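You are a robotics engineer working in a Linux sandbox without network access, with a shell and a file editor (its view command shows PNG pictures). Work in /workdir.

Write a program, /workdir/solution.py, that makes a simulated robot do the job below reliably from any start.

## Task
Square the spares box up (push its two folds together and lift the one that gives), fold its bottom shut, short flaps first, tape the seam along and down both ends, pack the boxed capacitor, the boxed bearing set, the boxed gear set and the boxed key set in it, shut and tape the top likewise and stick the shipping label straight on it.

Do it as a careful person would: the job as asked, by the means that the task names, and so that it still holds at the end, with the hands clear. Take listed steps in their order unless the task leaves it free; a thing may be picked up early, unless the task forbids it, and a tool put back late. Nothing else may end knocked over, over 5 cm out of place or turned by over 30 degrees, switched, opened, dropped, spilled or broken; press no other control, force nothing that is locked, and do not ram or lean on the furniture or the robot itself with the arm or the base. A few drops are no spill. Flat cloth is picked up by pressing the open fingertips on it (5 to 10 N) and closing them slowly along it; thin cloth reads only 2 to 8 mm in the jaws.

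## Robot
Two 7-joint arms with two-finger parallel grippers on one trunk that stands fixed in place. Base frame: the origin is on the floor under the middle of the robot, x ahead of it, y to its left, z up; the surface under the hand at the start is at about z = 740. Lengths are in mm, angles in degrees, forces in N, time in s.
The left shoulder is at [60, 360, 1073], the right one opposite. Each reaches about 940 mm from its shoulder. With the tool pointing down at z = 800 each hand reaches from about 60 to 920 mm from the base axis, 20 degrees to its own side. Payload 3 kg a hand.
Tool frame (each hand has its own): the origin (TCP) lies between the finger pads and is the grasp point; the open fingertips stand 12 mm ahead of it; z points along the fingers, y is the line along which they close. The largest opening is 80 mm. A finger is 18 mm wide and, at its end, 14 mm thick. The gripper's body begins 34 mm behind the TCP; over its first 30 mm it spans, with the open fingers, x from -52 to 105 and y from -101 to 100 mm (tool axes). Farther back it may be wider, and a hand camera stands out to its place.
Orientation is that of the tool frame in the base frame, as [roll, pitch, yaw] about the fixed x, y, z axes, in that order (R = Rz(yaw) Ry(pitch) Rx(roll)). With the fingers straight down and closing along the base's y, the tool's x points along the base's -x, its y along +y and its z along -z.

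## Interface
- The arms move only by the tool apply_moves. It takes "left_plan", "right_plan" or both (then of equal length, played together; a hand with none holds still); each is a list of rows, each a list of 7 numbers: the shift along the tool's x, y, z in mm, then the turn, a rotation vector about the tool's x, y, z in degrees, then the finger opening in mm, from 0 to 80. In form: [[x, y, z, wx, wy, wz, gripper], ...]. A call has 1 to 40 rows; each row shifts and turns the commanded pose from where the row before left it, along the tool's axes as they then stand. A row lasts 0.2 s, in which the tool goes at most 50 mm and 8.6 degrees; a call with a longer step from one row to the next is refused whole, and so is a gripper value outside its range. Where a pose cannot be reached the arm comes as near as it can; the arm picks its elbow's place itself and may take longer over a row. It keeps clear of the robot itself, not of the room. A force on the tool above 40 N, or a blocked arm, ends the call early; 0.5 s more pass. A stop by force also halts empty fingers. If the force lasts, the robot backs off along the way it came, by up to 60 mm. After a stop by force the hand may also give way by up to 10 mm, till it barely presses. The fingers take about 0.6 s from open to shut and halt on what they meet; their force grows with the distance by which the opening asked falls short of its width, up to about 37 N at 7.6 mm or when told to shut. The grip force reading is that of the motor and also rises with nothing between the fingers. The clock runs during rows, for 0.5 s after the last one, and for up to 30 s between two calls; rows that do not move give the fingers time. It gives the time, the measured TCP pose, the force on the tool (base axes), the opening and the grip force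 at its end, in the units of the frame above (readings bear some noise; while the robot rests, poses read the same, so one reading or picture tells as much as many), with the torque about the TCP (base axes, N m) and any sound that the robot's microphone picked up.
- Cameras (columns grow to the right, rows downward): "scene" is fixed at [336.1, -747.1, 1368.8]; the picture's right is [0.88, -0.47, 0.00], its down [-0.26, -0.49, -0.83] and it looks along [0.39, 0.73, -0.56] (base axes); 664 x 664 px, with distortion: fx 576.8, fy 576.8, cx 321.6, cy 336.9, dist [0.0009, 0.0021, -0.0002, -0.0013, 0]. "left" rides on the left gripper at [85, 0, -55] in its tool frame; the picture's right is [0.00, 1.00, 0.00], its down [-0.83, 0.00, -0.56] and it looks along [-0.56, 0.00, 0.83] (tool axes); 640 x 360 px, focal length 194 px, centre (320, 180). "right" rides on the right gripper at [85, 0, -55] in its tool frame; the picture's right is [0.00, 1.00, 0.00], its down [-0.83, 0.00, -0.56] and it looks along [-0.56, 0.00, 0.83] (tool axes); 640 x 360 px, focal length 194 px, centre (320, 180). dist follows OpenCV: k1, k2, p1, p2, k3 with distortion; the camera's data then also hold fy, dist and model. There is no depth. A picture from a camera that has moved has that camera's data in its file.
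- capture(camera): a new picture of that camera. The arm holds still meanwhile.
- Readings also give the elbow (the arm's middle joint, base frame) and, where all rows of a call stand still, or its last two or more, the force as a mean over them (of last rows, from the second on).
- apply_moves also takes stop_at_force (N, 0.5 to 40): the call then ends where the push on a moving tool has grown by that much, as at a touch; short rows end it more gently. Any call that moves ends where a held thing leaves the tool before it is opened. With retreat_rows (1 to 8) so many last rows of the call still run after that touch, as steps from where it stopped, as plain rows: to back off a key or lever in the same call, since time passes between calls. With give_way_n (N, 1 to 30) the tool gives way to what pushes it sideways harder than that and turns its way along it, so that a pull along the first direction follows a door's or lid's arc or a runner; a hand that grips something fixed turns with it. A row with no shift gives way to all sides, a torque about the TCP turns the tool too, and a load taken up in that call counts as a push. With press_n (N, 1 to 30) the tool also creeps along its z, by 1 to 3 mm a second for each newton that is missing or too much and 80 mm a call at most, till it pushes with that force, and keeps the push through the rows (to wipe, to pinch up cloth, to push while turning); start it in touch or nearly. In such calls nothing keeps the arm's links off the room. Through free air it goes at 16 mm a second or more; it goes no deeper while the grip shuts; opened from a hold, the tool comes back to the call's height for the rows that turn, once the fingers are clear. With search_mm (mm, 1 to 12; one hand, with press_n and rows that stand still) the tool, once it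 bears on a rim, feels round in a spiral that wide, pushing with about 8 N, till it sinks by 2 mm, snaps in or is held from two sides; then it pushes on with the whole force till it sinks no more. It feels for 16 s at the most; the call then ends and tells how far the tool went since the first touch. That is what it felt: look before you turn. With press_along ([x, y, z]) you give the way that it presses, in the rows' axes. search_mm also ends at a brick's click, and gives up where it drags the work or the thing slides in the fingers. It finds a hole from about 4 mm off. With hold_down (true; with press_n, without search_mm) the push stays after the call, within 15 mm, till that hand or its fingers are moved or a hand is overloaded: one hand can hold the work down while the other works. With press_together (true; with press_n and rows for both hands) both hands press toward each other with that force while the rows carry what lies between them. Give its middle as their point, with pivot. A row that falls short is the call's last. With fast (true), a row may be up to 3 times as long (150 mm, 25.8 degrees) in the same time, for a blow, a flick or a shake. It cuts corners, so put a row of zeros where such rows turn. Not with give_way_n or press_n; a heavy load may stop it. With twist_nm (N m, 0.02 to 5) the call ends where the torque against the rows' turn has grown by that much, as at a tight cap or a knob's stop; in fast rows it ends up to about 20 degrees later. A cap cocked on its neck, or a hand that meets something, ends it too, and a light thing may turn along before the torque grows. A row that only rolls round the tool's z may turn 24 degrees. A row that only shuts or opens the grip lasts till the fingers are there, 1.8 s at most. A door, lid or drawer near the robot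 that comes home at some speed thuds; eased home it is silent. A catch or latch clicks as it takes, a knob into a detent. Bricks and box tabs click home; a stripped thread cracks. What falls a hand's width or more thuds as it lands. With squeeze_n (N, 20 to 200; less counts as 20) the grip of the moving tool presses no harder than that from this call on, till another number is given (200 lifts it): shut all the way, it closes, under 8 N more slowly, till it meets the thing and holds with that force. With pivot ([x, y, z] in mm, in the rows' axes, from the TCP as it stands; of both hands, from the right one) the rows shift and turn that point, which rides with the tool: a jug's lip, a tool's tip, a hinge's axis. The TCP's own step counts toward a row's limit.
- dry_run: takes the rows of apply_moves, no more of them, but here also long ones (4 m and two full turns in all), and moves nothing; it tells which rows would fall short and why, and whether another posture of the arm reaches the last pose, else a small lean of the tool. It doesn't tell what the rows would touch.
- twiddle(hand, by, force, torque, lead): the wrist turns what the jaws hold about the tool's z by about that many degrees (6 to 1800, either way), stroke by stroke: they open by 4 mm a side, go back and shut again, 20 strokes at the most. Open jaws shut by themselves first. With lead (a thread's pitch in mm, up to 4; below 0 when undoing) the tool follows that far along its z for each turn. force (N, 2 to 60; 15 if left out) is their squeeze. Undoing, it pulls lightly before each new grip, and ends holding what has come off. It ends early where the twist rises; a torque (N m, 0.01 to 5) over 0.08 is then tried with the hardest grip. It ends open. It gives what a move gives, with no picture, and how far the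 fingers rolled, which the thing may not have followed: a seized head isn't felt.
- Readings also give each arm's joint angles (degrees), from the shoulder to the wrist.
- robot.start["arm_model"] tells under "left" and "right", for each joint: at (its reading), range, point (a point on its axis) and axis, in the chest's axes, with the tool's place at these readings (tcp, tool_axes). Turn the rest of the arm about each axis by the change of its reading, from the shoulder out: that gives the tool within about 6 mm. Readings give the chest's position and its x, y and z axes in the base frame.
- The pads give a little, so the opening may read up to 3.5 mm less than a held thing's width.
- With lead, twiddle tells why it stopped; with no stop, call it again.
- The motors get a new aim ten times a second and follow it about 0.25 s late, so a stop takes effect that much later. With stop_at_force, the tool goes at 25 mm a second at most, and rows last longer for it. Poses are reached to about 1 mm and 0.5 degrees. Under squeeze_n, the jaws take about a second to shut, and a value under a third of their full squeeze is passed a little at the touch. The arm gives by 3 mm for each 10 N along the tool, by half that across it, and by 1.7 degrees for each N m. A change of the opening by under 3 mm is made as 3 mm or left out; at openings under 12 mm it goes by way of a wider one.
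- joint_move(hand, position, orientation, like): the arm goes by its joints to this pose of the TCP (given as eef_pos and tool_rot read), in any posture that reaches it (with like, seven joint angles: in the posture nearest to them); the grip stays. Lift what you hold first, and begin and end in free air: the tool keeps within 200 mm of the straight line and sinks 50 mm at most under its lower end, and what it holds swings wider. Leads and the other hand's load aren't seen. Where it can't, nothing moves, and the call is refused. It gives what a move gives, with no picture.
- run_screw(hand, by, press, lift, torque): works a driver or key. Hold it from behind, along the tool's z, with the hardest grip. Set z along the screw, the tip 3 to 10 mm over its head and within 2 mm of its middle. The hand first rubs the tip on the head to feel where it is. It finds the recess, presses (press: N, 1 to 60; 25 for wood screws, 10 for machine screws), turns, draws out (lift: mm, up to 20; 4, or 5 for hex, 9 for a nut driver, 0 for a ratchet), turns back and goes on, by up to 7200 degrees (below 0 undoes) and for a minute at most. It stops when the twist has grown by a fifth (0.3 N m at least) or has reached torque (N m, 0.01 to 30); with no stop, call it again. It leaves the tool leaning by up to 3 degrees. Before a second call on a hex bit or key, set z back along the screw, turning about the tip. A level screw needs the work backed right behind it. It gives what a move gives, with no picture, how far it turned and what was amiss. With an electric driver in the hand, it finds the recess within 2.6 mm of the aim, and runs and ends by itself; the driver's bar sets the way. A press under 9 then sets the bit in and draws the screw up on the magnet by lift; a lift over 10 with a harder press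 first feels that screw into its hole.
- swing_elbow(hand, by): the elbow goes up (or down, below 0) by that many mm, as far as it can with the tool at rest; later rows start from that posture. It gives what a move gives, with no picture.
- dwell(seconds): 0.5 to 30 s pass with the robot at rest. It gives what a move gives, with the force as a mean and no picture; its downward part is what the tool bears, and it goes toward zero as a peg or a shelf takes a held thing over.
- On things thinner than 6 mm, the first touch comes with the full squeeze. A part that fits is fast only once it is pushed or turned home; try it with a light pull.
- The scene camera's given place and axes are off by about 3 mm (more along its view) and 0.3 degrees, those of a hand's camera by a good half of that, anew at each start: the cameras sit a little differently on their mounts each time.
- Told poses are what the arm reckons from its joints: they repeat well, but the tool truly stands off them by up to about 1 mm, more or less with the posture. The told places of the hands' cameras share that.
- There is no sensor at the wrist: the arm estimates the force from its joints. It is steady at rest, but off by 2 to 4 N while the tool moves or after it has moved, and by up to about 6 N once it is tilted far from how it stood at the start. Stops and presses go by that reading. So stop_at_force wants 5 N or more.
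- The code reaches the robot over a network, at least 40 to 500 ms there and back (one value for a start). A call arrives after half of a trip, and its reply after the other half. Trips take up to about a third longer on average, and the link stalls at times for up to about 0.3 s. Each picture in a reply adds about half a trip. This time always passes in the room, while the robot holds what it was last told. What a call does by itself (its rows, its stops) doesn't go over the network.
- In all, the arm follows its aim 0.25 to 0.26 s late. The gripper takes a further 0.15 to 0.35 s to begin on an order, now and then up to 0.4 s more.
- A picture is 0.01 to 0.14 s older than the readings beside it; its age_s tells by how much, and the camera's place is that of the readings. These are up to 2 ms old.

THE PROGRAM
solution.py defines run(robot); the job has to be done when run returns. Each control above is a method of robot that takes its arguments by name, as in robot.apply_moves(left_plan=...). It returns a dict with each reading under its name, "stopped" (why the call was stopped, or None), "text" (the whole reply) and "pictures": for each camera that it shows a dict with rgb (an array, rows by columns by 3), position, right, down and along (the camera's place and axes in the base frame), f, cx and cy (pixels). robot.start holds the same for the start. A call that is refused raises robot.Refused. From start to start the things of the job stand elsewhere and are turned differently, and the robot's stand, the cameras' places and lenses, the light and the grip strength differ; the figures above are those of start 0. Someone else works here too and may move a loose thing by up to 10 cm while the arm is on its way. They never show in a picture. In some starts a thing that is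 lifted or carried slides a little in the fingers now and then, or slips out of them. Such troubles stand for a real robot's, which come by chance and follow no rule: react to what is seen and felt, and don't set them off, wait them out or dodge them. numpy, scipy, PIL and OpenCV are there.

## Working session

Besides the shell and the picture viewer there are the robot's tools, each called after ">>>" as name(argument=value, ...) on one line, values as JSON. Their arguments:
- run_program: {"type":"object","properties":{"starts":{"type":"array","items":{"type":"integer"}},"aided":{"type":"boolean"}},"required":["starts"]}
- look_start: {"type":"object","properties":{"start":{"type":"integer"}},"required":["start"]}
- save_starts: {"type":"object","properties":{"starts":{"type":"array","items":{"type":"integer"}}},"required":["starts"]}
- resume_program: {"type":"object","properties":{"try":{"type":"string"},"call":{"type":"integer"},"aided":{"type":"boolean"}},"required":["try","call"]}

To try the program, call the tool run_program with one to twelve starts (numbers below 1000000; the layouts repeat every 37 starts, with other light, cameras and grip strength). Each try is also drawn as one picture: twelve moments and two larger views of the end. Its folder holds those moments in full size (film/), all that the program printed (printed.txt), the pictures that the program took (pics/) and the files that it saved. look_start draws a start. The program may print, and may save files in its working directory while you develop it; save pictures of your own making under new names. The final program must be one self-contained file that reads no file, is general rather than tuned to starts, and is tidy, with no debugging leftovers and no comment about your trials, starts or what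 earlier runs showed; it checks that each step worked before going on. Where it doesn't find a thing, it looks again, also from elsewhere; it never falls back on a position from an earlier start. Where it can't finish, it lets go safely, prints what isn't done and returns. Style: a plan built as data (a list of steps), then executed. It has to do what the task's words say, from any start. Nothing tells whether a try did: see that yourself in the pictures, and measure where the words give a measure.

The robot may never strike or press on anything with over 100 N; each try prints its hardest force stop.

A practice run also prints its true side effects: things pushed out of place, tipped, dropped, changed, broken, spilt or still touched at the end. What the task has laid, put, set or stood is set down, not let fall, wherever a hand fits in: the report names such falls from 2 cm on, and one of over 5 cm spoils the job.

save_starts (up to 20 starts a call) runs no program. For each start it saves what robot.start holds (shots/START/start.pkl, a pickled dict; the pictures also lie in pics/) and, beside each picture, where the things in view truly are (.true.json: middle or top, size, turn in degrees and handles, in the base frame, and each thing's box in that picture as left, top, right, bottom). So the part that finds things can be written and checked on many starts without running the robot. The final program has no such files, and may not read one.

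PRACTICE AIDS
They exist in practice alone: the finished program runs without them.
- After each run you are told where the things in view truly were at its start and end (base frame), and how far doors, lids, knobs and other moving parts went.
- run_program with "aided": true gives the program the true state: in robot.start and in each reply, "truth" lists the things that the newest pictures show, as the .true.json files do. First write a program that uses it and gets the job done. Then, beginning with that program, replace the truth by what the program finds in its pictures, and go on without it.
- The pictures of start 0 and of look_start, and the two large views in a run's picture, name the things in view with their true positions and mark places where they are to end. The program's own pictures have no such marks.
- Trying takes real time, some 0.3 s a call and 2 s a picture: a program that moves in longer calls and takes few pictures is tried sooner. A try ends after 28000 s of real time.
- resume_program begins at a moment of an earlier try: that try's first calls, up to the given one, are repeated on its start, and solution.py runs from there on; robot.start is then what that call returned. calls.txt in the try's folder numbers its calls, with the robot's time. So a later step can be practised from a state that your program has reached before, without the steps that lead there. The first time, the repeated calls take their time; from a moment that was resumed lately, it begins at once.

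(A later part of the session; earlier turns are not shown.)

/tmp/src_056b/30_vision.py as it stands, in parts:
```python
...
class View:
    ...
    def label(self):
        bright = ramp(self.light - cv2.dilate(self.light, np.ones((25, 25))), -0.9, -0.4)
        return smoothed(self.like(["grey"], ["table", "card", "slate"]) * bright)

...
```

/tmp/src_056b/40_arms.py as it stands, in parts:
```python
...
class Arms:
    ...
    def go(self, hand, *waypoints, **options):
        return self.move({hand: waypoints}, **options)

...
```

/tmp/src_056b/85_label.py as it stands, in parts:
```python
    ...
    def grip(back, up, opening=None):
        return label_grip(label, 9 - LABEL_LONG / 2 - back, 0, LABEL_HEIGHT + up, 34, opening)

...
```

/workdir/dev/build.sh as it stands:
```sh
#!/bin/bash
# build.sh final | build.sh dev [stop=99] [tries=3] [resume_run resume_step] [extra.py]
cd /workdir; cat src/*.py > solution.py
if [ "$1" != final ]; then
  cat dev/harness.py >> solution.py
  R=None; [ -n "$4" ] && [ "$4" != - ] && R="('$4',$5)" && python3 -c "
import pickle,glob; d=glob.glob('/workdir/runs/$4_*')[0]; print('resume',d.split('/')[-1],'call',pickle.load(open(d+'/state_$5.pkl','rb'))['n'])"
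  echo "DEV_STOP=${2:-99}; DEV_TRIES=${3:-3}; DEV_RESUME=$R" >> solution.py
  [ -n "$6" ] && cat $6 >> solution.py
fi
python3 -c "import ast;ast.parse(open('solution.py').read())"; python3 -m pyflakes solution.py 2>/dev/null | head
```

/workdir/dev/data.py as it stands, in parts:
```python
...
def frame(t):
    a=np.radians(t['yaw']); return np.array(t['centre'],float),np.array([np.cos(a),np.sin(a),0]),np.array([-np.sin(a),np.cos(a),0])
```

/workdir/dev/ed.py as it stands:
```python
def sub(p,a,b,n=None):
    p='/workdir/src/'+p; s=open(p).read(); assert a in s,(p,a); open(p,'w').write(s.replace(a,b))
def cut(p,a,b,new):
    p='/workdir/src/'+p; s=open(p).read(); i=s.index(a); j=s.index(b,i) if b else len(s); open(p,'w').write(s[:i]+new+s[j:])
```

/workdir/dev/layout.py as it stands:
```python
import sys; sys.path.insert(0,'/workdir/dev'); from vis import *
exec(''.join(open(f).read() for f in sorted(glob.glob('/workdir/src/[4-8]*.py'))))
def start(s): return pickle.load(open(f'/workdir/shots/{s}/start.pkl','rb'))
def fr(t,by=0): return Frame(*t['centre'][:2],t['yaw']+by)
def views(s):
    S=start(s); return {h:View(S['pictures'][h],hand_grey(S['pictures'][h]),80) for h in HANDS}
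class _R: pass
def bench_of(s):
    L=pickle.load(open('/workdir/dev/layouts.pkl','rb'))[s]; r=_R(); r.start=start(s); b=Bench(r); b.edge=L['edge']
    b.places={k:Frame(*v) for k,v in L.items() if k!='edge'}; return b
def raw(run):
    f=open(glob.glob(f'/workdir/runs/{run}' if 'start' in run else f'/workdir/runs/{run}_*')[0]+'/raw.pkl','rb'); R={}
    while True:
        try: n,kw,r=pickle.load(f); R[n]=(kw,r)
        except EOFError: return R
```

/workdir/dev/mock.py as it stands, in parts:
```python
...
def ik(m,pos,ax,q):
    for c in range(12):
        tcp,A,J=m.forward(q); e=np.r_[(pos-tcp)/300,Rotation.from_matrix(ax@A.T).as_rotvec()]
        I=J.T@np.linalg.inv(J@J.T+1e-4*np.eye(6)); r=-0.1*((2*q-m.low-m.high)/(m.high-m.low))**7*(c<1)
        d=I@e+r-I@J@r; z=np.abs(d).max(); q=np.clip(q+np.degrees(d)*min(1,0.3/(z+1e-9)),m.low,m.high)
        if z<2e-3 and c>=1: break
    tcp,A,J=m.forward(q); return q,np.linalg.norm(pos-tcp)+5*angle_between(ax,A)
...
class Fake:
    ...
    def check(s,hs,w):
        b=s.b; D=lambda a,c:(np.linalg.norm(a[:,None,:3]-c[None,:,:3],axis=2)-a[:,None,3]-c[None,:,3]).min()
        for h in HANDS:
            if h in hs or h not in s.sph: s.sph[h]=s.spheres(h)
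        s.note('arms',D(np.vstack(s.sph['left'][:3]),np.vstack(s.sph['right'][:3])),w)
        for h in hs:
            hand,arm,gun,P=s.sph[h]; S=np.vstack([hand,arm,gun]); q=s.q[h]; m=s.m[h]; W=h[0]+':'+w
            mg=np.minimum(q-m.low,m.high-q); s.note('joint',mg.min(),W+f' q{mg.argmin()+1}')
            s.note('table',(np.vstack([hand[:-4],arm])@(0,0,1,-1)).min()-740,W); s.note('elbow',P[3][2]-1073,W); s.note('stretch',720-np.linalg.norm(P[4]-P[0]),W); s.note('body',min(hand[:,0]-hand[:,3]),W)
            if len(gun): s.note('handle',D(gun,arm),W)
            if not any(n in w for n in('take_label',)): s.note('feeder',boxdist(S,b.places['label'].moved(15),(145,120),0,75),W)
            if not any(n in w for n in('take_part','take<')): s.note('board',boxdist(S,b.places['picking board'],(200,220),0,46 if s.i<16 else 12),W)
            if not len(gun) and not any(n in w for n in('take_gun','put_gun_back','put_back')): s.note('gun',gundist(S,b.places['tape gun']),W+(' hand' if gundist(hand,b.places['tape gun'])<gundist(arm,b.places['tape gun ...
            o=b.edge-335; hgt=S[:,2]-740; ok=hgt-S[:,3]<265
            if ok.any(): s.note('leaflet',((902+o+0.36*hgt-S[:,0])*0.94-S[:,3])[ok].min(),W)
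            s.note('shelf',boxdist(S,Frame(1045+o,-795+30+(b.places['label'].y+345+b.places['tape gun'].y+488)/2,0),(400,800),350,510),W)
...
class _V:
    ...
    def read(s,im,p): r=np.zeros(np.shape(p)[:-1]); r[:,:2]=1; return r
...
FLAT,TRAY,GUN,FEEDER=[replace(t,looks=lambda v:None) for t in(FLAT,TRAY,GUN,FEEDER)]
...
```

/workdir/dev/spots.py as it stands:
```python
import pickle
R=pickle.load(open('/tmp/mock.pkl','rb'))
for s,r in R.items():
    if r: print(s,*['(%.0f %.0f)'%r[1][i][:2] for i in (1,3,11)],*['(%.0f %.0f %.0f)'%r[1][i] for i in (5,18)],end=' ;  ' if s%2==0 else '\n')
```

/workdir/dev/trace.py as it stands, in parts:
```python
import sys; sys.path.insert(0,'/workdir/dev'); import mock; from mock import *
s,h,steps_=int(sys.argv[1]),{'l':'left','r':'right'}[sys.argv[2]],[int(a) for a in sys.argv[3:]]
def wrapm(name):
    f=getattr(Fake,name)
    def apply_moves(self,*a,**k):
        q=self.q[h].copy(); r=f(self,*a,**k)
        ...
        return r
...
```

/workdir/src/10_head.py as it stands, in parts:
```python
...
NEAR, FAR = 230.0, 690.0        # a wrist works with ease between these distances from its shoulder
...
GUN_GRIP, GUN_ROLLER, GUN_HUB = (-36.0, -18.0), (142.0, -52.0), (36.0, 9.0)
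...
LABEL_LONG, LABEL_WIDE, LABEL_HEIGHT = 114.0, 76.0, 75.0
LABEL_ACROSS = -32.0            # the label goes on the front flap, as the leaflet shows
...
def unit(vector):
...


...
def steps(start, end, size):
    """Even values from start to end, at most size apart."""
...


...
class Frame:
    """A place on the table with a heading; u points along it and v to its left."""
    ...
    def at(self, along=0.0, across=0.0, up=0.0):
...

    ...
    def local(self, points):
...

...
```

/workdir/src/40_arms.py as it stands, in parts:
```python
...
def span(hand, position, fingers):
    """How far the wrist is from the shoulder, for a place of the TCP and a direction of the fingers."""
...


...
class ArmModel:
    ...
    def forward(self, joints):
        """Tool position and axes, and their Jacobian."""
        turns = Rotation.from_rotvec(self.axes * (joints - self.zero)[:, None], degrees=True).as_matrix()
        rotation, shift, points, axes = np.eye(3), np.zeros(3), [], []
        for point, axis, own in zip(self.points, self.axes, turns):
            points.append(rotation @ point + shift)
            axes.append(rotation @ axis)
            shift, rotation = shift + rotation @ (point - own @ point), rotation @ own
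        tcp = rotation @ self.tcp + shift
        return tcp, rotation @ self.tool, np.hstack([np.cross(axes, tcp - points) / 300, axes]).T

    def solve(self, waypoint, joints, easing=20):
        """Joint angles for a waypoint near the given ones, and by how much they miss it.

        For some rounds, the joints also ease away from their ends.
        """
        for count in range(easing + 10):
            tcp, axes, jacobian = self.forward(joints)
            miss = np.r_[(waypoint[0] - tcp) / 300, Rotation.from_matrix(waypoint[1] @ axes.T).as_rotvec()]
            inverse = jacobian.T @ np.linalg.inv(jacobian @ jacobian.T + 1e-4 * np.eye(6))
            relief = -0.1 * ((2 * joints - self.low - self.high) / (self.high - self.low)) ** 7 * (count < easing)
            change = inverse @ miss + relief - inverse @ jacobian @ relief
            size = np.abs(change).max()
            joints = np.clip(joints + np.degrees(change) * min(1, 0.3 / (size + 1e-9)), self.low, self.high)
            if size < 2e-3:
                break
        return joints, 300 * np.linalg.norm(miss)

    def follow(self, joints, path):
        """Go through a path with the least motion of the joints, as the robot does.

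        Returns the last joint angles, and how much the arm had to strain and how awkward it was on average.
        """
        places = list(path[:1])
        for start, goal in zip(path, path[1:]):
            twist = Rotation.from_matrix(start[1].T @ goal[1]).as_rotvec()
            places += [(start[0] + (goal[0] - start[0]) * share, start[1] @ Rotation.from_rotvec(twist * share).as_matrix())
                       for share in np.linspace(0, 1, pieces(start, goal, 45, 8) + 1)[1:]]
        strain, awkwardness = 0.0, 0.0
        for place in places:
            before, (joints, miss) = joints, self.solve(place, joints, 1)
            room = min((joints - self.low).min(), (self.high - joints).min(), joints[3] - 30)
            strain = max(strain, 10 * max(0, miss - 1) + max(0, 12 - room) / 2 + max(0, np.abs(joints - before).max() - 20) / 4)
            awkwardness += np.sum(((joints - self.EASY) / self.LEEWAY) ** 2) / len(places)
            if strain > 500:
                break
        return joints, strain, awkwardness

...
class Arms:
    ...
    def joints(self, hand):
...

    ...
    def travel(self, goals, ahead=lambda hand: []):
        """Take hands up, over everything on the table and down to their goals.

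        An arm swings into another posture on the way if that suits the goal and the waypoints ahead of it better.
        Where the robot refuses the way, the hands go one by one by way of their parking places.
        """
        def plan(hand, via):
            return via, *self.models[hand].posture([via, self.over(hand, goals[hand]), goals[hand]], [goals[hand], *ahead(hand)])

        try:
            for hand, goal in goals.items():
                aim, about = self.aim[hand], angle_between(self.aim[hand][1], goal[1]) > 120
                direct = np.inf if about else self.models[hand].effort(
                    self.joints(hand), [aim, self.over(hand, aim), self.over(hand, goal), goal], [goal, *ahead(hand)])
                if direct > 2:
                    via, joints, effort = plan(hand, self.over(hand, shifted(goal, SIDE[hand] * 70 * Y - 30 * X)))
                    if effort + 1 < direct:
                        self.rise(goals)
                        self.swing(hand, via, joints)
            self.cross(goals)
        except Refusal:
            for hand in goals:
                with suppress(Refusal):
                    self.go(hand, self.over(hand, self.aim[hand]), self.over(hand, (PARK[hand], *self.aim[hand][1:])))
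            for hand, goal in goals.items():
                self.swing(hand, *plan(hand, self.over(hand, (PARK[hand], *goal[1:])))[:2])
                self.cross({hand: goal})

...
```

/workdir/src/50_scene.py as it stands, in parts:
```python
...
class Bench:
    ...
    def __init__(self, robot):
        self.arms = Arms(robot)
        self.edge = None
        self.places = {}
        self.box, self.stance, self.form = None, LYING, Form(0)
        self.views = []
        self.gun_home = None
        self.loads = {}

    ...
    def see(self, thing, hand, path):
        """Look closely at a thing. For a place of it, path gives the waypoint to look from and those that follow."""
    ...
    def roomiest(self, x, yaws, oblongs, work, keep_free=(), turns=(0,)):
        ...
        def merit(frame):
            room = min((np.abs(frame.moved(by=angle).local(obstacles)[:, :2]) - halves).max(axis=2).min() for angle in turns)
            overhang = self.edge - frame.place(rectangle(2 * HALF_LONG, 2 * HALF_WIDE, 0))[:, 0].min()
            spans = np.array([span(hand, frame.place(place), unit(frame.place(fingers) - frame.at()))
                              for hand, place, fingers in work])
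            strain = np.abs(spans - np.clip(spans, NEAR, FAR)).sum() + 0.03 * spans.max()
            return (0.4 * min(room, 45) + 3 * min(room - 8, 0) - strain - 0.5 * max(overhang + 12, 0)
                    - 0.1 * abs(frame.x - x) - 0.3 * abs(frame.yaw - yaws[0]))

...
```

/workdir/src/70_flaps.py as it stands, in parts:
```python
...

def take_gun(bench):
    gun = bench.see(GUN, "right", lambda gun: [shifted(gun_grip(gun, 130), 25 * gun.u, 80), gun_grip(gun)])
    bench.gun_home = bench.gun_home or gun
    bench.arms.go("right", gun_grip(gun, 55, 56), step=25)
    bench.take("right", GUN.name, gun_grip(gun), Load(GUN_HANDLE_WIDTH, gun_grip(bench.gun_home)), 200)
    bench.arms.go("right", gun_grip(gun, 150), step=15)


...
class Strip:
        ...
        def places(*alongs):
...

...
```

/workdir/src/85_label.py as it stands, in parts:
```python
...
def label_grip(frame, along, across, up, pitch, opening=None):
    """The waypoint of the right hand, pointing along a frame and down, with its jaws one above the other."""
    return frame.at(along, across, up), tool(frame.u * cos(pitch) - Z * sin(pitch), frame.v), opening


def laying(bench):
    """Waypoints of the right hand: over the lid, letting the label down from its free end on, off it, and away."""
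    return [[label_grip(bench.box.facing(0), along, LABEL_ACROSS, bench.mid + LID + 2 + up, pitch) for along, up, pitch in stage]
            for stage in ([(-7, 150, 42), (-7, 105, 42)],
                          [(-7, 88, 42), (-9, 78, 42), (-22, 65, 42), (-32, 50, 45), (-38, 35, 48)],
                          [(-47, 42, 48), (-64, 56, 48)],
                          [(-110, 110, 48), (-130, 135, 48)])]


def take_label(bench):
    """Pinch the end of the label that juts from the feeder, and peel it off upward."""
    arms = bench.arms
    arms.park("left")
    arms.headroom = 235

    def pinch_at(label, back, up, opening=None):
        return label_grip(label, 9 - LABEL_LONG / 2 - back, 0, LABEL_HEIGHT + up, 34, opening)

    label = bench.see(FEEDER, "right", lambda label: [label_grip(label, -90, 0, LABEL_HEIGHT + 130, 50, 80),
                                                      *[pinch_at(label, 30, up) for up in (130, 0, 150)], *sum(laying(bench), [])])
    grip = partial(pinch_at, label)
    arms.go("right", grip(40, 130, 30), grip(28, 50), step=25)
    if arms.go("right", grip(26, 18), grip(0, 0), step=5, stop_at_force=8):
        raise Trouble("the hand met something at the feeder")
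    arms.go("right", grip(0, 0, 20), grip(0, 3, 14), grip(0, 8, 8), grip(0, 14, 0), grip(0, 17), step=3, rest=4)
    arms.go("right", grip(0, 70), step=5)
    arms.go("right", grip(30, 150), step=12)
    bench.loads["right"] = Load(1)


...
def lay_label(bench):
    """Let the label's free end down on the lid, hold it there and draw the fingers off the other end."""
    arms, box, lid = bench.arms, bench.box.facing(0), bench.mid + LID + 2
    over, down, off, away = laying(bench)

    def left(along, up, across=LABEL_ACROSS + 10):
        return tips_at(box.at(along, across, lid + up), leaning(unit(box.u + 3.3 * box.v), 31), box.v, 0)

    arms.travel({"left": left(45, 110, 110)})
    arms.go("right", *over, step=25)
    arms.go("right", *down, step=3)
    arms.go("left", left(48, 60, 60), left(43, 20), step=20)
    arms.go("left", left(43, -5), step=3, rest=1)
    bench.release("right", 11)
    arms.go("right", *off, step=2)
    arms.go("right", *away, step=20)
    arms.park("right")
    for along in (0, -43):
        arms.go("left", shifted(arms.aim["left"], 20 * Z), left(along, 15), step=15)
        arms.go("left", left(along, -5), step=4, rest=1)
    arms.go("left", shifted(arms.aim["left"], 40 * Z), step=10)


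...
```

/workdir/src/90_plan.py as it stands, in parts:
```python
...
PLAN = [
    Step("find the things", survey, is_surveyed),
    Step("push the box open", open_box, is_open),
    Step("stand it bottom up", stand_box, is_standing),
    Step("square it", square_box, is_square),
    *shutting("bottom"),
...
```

View /workdir/runs/056_start15/film.png

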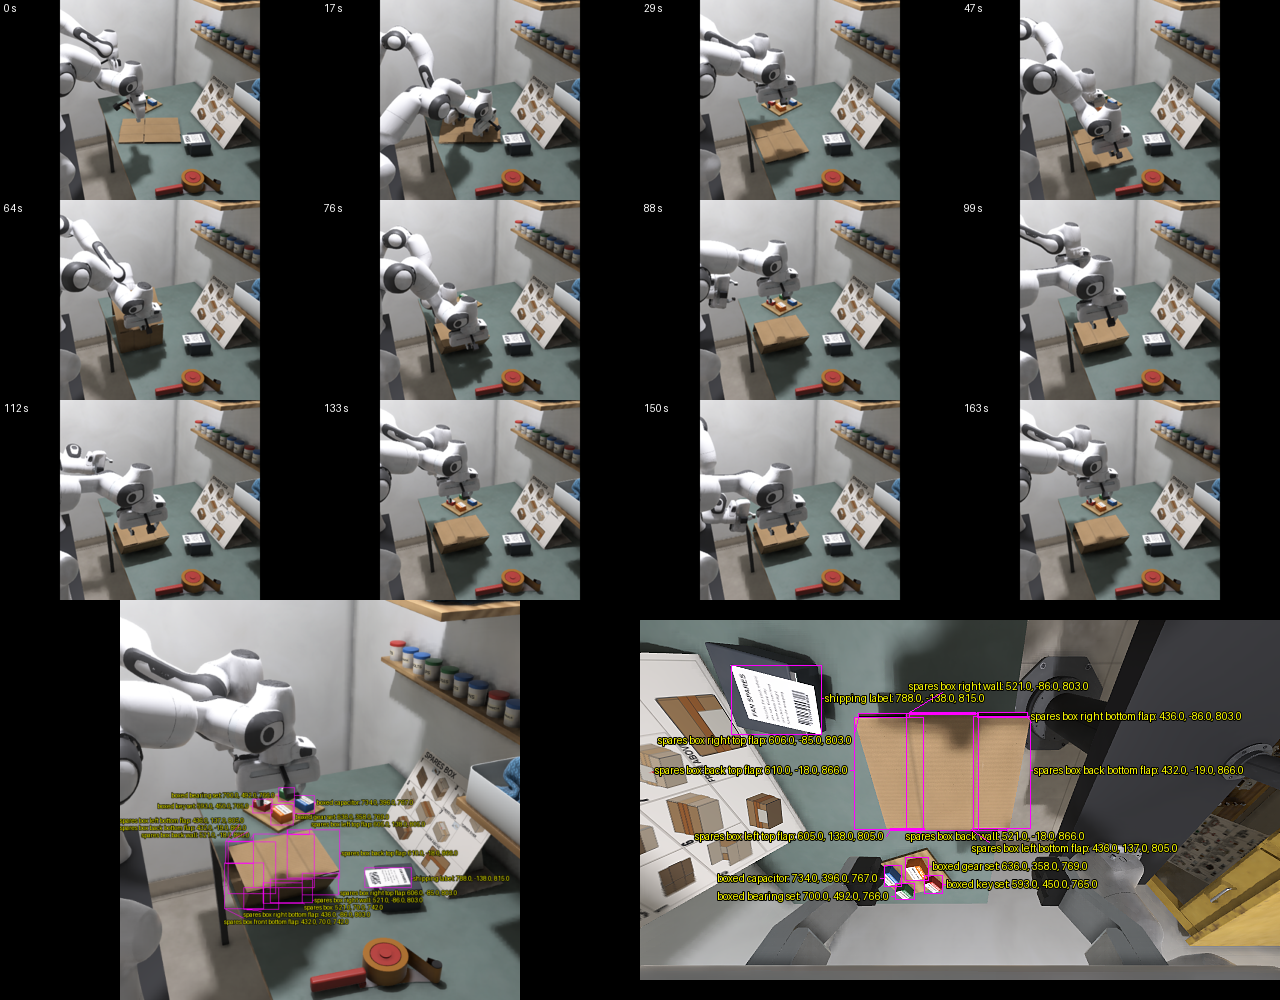

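```bash
cd /workdir && cat > /tmp/e.py <<'E'
from ed import *
sub('40_arms.py','SIDE[hand] * 70 * Y - 30 * X','SIDE[hand] * 70 * Y')
sub('50_scene.py','''            spans = np.array([span(hand, frame.place(place), unit(frame.place(fingers) - frame.at()))
                              for hand, place, fingers in work])
            strain = np.abs(spans - np.clip(spans, NEAR, FAR)).sum() + 0.03 * spans.max()
''','''            strain = 0.0
            for hand, place, fingers in work:
                position, fingers = frame.place(place), unit(frame.place(fingers) - frame.at())
                length, from_trunk = span(hand, position, fingers), np.linalg.norm((position - 207 * fingers)[:2])
                strain += max(length - FAR, NEAR - length, 0) + max(190 - from_trunk, 0) + 0.01 * length
''')
sub('50_scene.py','''        self.gun_home = None
''','''        self.gun_home, self.gun_leeway = None, 32.0
''')
sub('70_flaps.py','''    bench.gun_home = bench.gun_home or gun
''','''    bench.gun_home = bench.gun_home or resting_place(bench, gun)
''')
sub('70_flaps.py','def take_gun(bench):','''def resting_place(bench, gun):
    """Where the gun goes after use: where it lay, or just beside that if the hand needs the room for the label."""
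    feeder = bench.places[FEEDER.name]
    along, across, _ = feeder.local(gun.at(*GUN_HUB))
    shift = np.clip(across + 95, 0, bench.gun_leeway) * (along > -280)
    bench.gun_leeway -= shift
    return Frame(*(gun.at() - shift * feeder.v)[:2], gun.yaw)


def take_gun(bench):''')
E
PYTHONPATH=dev python3 /tmp/e.py; python3 - <<'E'
p='/workdir/dev/mock.py'; s=open(p).read()
s=s.replace("min(hand[:,0]-hand[:,3])","min(np.linalg.norm(S[:,:2],axis=1)-S[:,3])").replace("body=80","body=90").replace("gun=15","gun=8")
open(p,'w').write(s)
E
export OMP_NUM_THREADS=1; time python3 dev/mock.py; python3 dev/spots.py | awk -F';' '{print}' | sed 's/  */ /g' | head -3; dev/build.sh dev 99 2
```

```text
board 1 l:open_box n1 0@21
body 2 l:swing<travel n1 60@23
body 24 r:lay_label<stick_label n7 -6@17 -2@1 7@30 20@31 55@12 58@10
feeder 10 r:turn_over n1 3@13
gun 1 r:open_box hand n3 0@13 3@18 5@34
gun 10 r:turn_over hand n1 8@18
joint 8 r:near_end<tape_seam q4 n1 3@18
joint 21 r:near_end<tape_seam q5 n1 5@7
joint 23 r:take_label q5 n2 2@13 4@18
joint 23 r:take_label q6 n1 5@2
joint 24 r:lay_label<stick_label q5 n3 0@3 0@34 1@23
joint 24 r:lay_label<stick_label q6 n3 0@4 0@21 1@9
joint 24 r:lay_label<stick_label q7 n1 4@17
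shelf 8 r:far_end<tape_seam n4 -4@13 10@9 10@21 16@34
shelf 21 r:far_end<tape_seam n1 -5@13
stretch 12 l:take<take_part n3 5@14 7@14 7@35
stretch 24 l:lay_label<stick_label n1 5@31
0 (560 -95) (560 -90) (560 -30) (620 -90 -15) (590 -15 0) ; 1 (595 10) (580 -15) (640 15) (610 -30 0) (610 75 -5)
2 (580 -125) (580 -135) (580 -105) (640 -165 0) (610 -60 0) ; 3 (545 -110) (560 -75) (560 0) (605 -75 -15) (590 0 0)
4 (560 -50) (560 -45) (560 30) (620 -45 0) (590 60 0) ; 5 (545 55) (530 0) (560 30) (515 15 -10) (575 120 -10)
real	3m21.247s
user	6m30.291s
sys	0m0.200s
```

```bash
cd /workdir && cat > /tmp/e.py <<'E'
from ed import *
sub('40_arms.py','''        """Tool position and axes, and their Jacobian."""''','''        """Tool position and axes, their Jacobian, and the places of the joints."""''')
sub('40_arms.py','''axes]).T

''','''axes]).T, points

''')
sub('40_arms.py','tcp, axes, jacobian = self.forward','tcp, axes, jacobian, _ = self.forward')
sub('40_arms.py','''            strain = max(strain, 10 * max(0, miss - 1) + max(0, 12 - room) / 2 + max(0, np.abs(joints - before).max() - 20) / 4)
''','''            from_trunk = np.linalg.norm(np.linspace(*self.forward(joints)[3][3:5], 5)[:, :2], axis=1).min()
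            excesses = 10 * (miss - 1), (12 - room) / 2, (np.abs(joints - before).max() - 20) / 4, (190 - from_trunk) / 5
            strain = max(strain, np.maximum(excesses, 0).sum())
''')
E
PYTHONPATH=dev python3 /tmp/e.py; sed -i 's/tcp,A,J=m.forward/tcp,A,J,_=m.forward/g' dev/mock.py; export OMP_NUM_THREADS=1; python3 dev/mock.py 17 1 30 31 12 10 3 34 23 4 21 9| grep -v '^[0-9]';  for s in 17 4; do python3 dev/trace.py $s r 23 24 | head -12; done
```

```text
board 1 l:open_box n1 0@21
body 2 l:swing<travel n1 60@23
body 2 l:travel<stand_box n1 83@3
body 24 r:lay_label<stick_label n4 -5@1 -1@17 7@30 23@31
gun 1 r:open_box hand n1 5@34
joint 23 r:swing<travel q6 n2 0@9 4@4
joint 23 r:take_label q6 n1 5@1
joint 24 r:lay_label<stick_label q5 n3 0@3 0@34 1@23
joint 24 r:lay_label<stick_label q6 n1 0@21
joint 24 r:lay_label<stick_label q7 n1 2@17
shelf 8 r:far_end<tape_seam n3 10@9 10@21 16@34
stretch 24 l:lay_label<stick_label n1 5@31
23 j swing<travel [ 859 -365  975] [ 2 38 -3 94  7  8 84] 0
23 a travel<peer [ 859 -295  945] [13 41 -9 93  7  6 92] 0
23 a take_label [ 873 -295  865] [ 11  57  -6  89  10 -21  90] 0
23 a take_label [ 901 -295  815] [ 10  69  -6  74  12 -18  88] 0
23 a take_label [ 901 -295  832] [ 10  66  -6  76  12 -18  87] 0
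23 a take_label [ 901 -295  885] [ 11  59  -6  81  14 -15  85] 0
23 a take_label [ 871 -295  965] [ 12  44  -6  94  16 -15  82] 0
24 a lay_label<stick_label [660 -29 952] [100  67 -72 113  55  19 115] 0
24 a lay_label<stick_label [630 -21 882] [101  70 -67 114  62  20 112] 0
24 a lay_label<stick_label [605 -14 903] [107  69 -70 118  62  23 113] 0
24 a lay_label<stick_label [541   3 982] [123  69 -84 126  58  33 117] 0
24 j swing<travel [ 470 -510 1100] [   1  -22  -19  136   -8   65 -104] 0
23 j swing<travel [ 731 -398  975] [ -16   34    4   87 -142  -29 -150] 0
23 a travel<peer [ 731 -328  945] [  -9   34    3   91 -141  -22 -147] 0
23 a take_label [ 745 -323  865] [ -54   61   56  102 -157   10 -168] 0
23 a take_label [ 771 -315  815] [ -49   70   54   93 -158   11 -172] 0
23 a take_label [ 771 -315  832] [ -49   68   54   94 -156   10 -173] 0
23 a take_label [ 771 -315  885] [ -49   60   54   97 -149    8 -174] 0
23 a take_label [ 743 -324  965] [ -55   46   56  105 -141    3 -173] 0
24 a lay_label<stick_label [583  28 952] [ -17   35   63  119 -104   52 -158] 0
24 a lay_label<stick_label [552  28 882] [ -13   41   59  121 -106   52 -155] 0
24 a lay_label<stick_label [526  28 903] [ -16   36   63  125 -102   52 -154] 0
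24 a lay_label<stick_label [460  28 982] [ -32   18   83  134  -85   46 -158] 0
24 j swing<travel [ 470 -510 1100] [   1  -22  -19  136   -8   65 -104] 0
```

```bash
cd /workdir && sed -i 's/tool(frame.u \* cos(pitch) - Z \* sin(pitch), frame.v), opening/tool(frame.u * cos(pitch) - Z * sin(pitch), -frame.v), opening/' src/85_label.py && export OMP_NUM_THREADS=1; python3 dev/mock.py 17 1 30 31 12 10 3 34 23 4 21 9 13 2 18 14 8 5| grep -v '^[0-9]' | grep ' 2[34] ';  for s in 17 4 21; do python3 dev/trace.py $s r 23 24 | head -12 | sed -n '1p;4p;7p;9p;11p'; done
```

```text
joint 23 r:swing<travel q6 n2 1@9 3@23
joint 23 r:take_label q5 n2 3@4 3@13
joint 24 r:lay_label<stick_label q6 n4 0@3 0@34 3@12 5@21
miss 24 r:lay_label<stick_label n2 -26@34 -23@3
stretch 24 l:lay_label<stick_label n1 5@31
23 j swing<travel [ 859 -365  975] [-41  52  50  88 -73  26 -47] 0
23 a take_label [ 901 -295  815] [ -20   73   33   61 -125   13    5] 0
23 a take_label [ 871 -295  965] [ -25   50   34   82 -110   13   -2] 0
24 a lay_label<stick_label [630 -21 882] [ -4  37  43 112 -94  49  26] 0
24 a lay_label<stick_label [541   3 982] [ -9  17  55 124 -76  49  22] 0
23 j swing<travel [ 731 -398  975] [ -19   34    8   86 -147  -28   33] 0
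23 a take_label [ 771 -315  815] [ -49   70   54   93 -159   11    8] 0
23 a take_label [ 743 -324  965] [ -56   47   57  105 -139    4    4] 0
24 a lay_label<stick_label [552  28 882] [ -16   44   62  121 -108   55   24] 0
24 a lay_label<stick_label [460  28 982] [-33  25  86 134 -88  52  22] 0
23 j swing<travel [ 780 -411  975] [ -67   59   69  105  -44   26 -116] 0
23 a take_label [ 813 -316  815] [ -49   80   54   94  -53   -3 -117] 0
23 a take_label [ 790 -334  965] [ -61   64   65  108  -49    4 -112] 0
24 a lay_label<stick_label [ 582 -122  882] [  57   28  -18  136   54  -24 -103] 0
24 a lay_label<stick_label [ 490 -122  982] [  84    9  -34  139  100  -27 -147] 0
```

```bash
cd /workdir && cat > /tmp/e.py <<'E'
from ed import *
sub('85_label.py','''    label = bench.see(FEEDER, "right", lambda label: [label_grip(label, -90, 0, LABEL_HEIGHT + 130, 50, 80),
                                                      *[pinch_at(label, 30, up) for up in (130, 0, 150)], *sum(laying(bench), [])])
''','''    label = bench.see(FEEDER, "right", lambda label: [label_grip(label, -90, 0, LABEL_HEIGHT + 130, 50, 80),
                                                      pinch_at(label, 40, 130), pinch_at(label, 0, 0), pinch_at(label, 30, 180)])
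''')
sub('85_label.py','grip(30, 150), step=12','grip(30, 180), step=12')
sub('85_label.py','arms.headroom = 235','arms.headroom = 255')
cut('85_label.py','def laying','def take_label','')
sub('85_label.py','''    over, down, off, away = laying(bench)

''','''    above, down, off, away = (
        [label_grip(box, along, LABEL_ACROSS, lid + up, pitch) for along, up, pitch in stage]
        for stage in ([(-7, 150, 42), (-7, 105, 42)],
                      [(-7, 88, 42), (-9, 78, 42), (-22, 65, 42), (-32, 50, 45), (-38, 35, 48)],
                      [(-47, 42, 48), (-64, 56, 48)],
                      [(-110, 110, 48), (-130, 150, 48)]))

''')
sub('85_label.py','''    arms.travel({"left": left(45, 110, 110)})
    arms.go("right", *over, step=25)
''','''    arms.travel({"right": above[0]}, ahead=lambda _: above + down + off + away)
    arms.travel({"left": left(45, 110, 110)})
    arms.go("right", *above, step=25)
''')
E
PYTHONPATH=dev python3 /tmp/e.py; export OMP_NUM_THREADS=1; python3 dev/mock.py 17 1 30 31 12 10 3 34 23 4 21 9 13 2 18 14 8 5 7 15 24 16 > /tmp/m.txt; grep -v '^[0-9]' /tmp/m.txt| grep ' 2[34] '; grep '^[0-9]' /tmp/m.txt | sed -E 's/^([0-9]+) .*(23.*)\].*/\1:\2;/' | tr -d '\n'; dev/build.sh dev 99 2
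```

```text
joint 23 r:swing<travel q6 n1 5@23
joint 23 r:take_label q5 n1 2@13
joint 23 r:take_label q6 n3 0@4 0@9 5@30
miss 23 r:take_label n1 -11@4
stretch 24 l:lay_label<stick_label n1 5@31
```

```bash
cd /workdir && ls && wc -l src/*.py && cat dev/build.sh && ls runs | tail -20
```

```text
dev
pics
runs
shots
solution.py
src
start0
v
  182 src/10_head.py
   78 src/20_shapes.py
  216 src/30_vision.py
  261 src/40_arms.py
  255 src/50_scene.py
  215 src/60_box.py
  223 src/70_flaps.py
   69 src/80_pack.py
   79 src/85_label.py
   85 src/90_plan.py
 1663 total
#!/bin/bash
# build.sh final | build.sh dev [stop=99] [tries=3] [resume_run resume_step] [extra.py]
cd /workdir; cat src/*.py > solution.py
if [ "$1" != final ]; then
  cat dev/harness.py >> solution.py
  R=None; [ -n "$4" ] && [ "$4" != - ] && R="('$4',$5)" && python3 -c "
import pickle,glob; d=glob.glob('/workdir/runs/$4_*')[0]; print('resume',d.split('/')[-1],'call',pickle.load(open(d+'/state_$5.pkl','rb'))['n'])"
  echo "DEV_STOP=${2:-99}; DEV_TRIES=${3:-3}; DEV_RESUME=$R" >> solution.py
  [ -n "$6" ] && cat $6 >> solution.py
fi
python3 -c "import ast;ast.parse(open('solution.py').read())"; python3 -m pyflakes solution.py 2>/dev/null | head
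048_start8
049_start8
050_start8
051_start10
051_start16
051_start17
051_start28
051_start35
051_start5
052_start17
052_start28
052_start35
052_start5
053_start8
054_start8
055_start8
056_start15
056_start18
056_start31
056_start4
```

```bash
cd /workdir && cat src/10_head.py src/20_shapes.py
```

```text
"""Set up a folding box, pack four boxed parts in it, tape it shut and label it.

The job is the list PLAN at the end of this file. Every step looks before it acts, checks its
result and is tried again if the check fails. Lengths are in mm, angles in degrees.
"""
from contextlib import suppress
from dataclasses import astuple, dataclass, replace
from functools import partial
from itertools import product

import cv2
import numpy as np
from scipy.ndimage import map_coordinates
from scipy.optimize import least_squares
from scipy.spatial.transform import Rotation

X, Y, Z = np.eye(3)
HANDS = ("left", "right")
SIDE = {"left": 1, "right": -1}
TABLE = 740.0
TIP = 12.0                      # the fingertips stand this far ahead of the TCP
CLEAR = 320.0                   # at this height above the table a hand passes over everything
NEAR, FAR = 230.0, 690.0        # a wrist works with ease between these distances from its shoulder
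SHOULDER = {hand: np.array([60.0, 360.0 * SIDE[hand], 1073.0]) for hand in HANDS}
PARK = {"left": np.array([470.0, 340.0, 1100.0]), "right": np.array([470.0, -440.0, 1100.0])}

# The box: half sizes to the inner faces, and heights above the middle of its walls.
HALF_LONG, HALF_WIDE, CARD = 110.0, 75.0, 3.5
LONG_HINGE, SHORT_HINGE, FLAP = 50.5, 47.0, 77.0
LID = 52.5                      # outer face of shut flaps
REACH_OF_FLAPS = LONG_HINGE + FLAP
HALF_FLAT = HALF_LONG + HALF_WIDE

# The tape gun, lying on its side: along it from its middle, and to its left.
GUN_GRIP, GUN_ROLLER, GUN_HUB = (-36.0, -18.0), (142.0, -52.0), (36.0, 9.0)
GUN_HANDLE_WIDTH, GUN_GRIP_HEIGHT, ROLLER = 22.0, 28.0, 12.5

LABEL_LONG, LABEL_WIDE, LABEL_HEIGHT = 114.0, 76.0, 75.0
LABEL_ACROSS = -32.0            # the label goes on the front flap, as the leaflet shows
BOARD_SIZE = (200.0, 220.0, 12.0)
PACKING_YAW = -30.0

# Colours as log(red / green) and log(blue / green), with the grey of the hand at zero.
COLOUR = {
    "grey": (0.0, 0.0), "table": (-0.13, -0.02), "card": (0.17, -0.27), "tape": (0.42, -0.78),
    "red": (0.9, -0.1), "blue": (-0.42, 0.45), "green": (-0.54, -0.42), "orange": (0.62, -0.74),
    "slate": (-0.08, 0.14),
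}


@dataclass(frozen=True)
class Part:
    """A boxed part, and the quarter of the box's floor that it goes to."""
    name: str
    colour: str
    size: tuple
    along: int
    across: int


PARTS = (
    Part("capacitor", "blue", (62, 42, 30), 1, 1),
    Part("bearing set", "green", (52, 40, 28), 1, -1),
    Part("gear set", "orange", (66, 48, 34), -1, 1),
    Part("key set", "red", (58, 36, 26), -1, -1),
)


class Trouble(Exception):
    """A step did not go as it should."""


class Refusal(Trouble):
    """The robot would not make a move."""


# ---------------------------------------------------------------------------- geometry

def sin(degrees):
    return np.sin(np.radians(degrees))


def cos(degrees):
    return np.cos(np.radians(degrees))


def unit(vector):
    return vector / np.linalg.norm(vector, axis=-1, keepdims=True)


def wrap(degrees, period=360.0):
    return (degrees + period / 2) % period - period / 2


def ramp(value, low, high):
    return np.clip((value - low) / (high - low), 0.0, 1.0)


def turn(axis, degrees):
    return Rotation.from_rotvec(unit(axis) * degrees, degrees=True).as_matrix()


def steps(start, end, size):
    """Even values from start to end, at most size apart."""
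    return np.linspace(start, end, int(abs(end - start) / size) + 2)


def tool(fingers, camera):
    """Tool axes with the fingers along one direction and the camera toward the other."""
    z = unit(fingers)
    x = unit(camera - z * (camera @ z))
    return np.column_stack([x, np.cross(z, x), z])


def leaning(toward, degrees):
    """Direction of the fingers of an upright hand whose wrist leans toward one side."""
    return -Z * cos(degrees) - toward * sin(degrees)


def tips_at(point, fingers, camera, opening=None):
    """The waypoint that puts the fingertips at a point."""
    axes = tool(fingers, camera)
    return point - TIP * axes[:, 2], axes, opening


def shifted(waypoint, by=0.0, opening=None):
    return waypoint[0] + by, waypoint[1], opening


def raised(waypoint, height):
    """A waypoint, lifted to a height above the table if it is lower."""
    return shifted(waypoint, Z * max(0.0, TABLE + height - waypoint[0][2]), waypoint[2])


def parked(hand):
    return PARK[hand], tool(-Z, SIDE[hand] * Y), None


@dataclass(frozen=True)
class Frame:
    """A place on the table with a heading; u points along it and v to its left."""
    x: float
    y: float
    yaw: float

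    @property
    def u(self):
        return np.array([cos(self.yaw), sin(self.yaw), 0.0])

    @property
    def v(self):
        return np.cross(Z, self.u)

    def at(self, along=0.0, across=0.0, up=0.0):
        return np.array([self.x, self.y, TABLE + up]) + self.u * along + self.v * across

    def place(self, points):
        return self.at() + np.asarray(points, float) @ np.array([self.u, self.v, Z])

    def local(self, points):
        return (points - self.at()) @ np.array([self.u, self.v, Z]).T

    def moved(self, along=0.0, across=0.0, by=0.0):
        x, y, _ = self.at(along, across)
        return Frame(x, y, self.yaw + by)

    def facing(self, yaw, period=180.0):
        """The same place, with the equivalent heading that is nearest to yaw."""
        return replace(self, yaw=yaw + wrap(self.yaw - yaw, period))

    def toward(self, other, share):
        a, b = np.array([self.x, self.y, self.yaw]), np.array([other.x, other.y, other.yaw])
        return Frame(*(a + (b - a) * share))

    def holds(self, points, length, width):
        """Whether points lie over an oblong about this place."""
        return bool(np.all(np.abs(self.local(points)[..., :2]) < (length / 2, width / 2)))

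    def distance(self, other):
        return np.hypot(self.x - other.x, self.y - other.y)


# ---------------------------------------------------------------------------- shapes
# A shape is a list of convex polygons in a Frame's axes, with heights above the table.

def rectangle(length, width, height, along=0.0, across=0.0):
    corners = np.array([(-1, -1), (1, -1), (1, 1), (-1, 1)]) * (length / 2, width / 2)
    return np.column_stack([corners + (along, across), np.full(4, height)])


def border(length, width, along=0.0, across=0.0):
    """Points all round an oblong on the table."""
    corners = rectangle(length, width, 0, along, across)
    return np.linspace(corners, np.roll(corners, 1, axis=0), 12).reshape(-1, 3)


def disc(centre, radius, height):
    angles = np.arange(0, 360, 20)
    return np.column_stack([centre[0] + radius * cos(angles), centre[1] + radius * sin(angles),
                            np.full(len(angles), height)])


def cuboid(length, width, low, high, along=0.0, across=0.0):
    foot, top = (rectangle(length, width, z, along, across) for z in (low, high))
    return [foot, top] + [np.array([foot[i - 1], foot[i], top[i], top[i - 1]]) for i in range(4)]


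@dataclass(frozen=True)
class Form:
    """The angle between the box's walls, and how far its upper flaps are folded in.

    right is the long flap at -v, and left that at +v.
    """
    corner: float = 90.0
    short: float = 0.0
    right: float = 0.0
    left: float = 0.0


def tube(form, lower):
    """The box about its own middle, with z along its folds and its lower flaps at an angle."""
    long = X * (2 * HALF_LONG + CARD)
    short = (X * cos(form.corner) + Y * sin(form.corner)) * (2 * HALF_WIDE + CARD)
    folds = [(a * long + b * short) / 2 for a, b in ((-1, -1), (1, -1), (1, 1), (-1, 1))]
    shape = []
    for i, upper in enumerate((form.short, form.right, form.short, form.left)):
        along = unit(folds[i] - folds[i - 1])
        inward, hinge = np.cross(Z, along), LONG_HINGE if i % 2 else SHORT_HINGE
        a, b = (fold - inward * CARD / 2 for fold in (folds[i - 1] - along, folds[i] + along))
        shape.append(np.array([a - Z * hinge, b - Z * hinge, b + Z * hinge, a + Z * hinge]))
        a, b = a + along * CARD, b - along * CARD
        for end, angle in ((Z, upper), (-Z, lower)):
            flap = (end * cos(angle) + inward * sin(angle)) * (FLAP - 1)
            shape.append(np.array([a, b, b + flap, a + flap]) + end * hinge)
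    return shape


@dataclass(frozen=True)
class Stance:
    """How the opened box rests: its roll about u, and the angle of the flaps that are not watched."""
    roll: float
    lower: float

    def mid(self, form):
        """Height of the middle of its walls."""
        if self.roll:
            return (HALF_WIDE + CARD / 2) * sin(form.corner) + CARD / 2
        return LID if self.lower else REACH_OF_FLAPS - 1.5

    def shape(self, form):
        return [polygon @ turn(X, self.roll).T + Z * self.mid(form) for polygon in tube(form, self.lower)]


LYING, BOTTOM_UP, UPRIGHT = Stance(90, 0), Stance(0, 0), Stance(0, 90)
FLAT_BOX = cuboid(370, 2 * REACH_OF_FLAPS, 1, 9)
BOARD = cuboid(*BOARD_SIZE[:2], 0, BOARD_SIZE[2])
LABEL = [rectangle(LABEL_LONG, LABEL_WIDE, LABEL_HEIGHT)]
GUN_RED = cuboid(129, 20, 16, 44, -88, -17.5) + [disc(GUN_HUB, 36.3, 54.5)]
```

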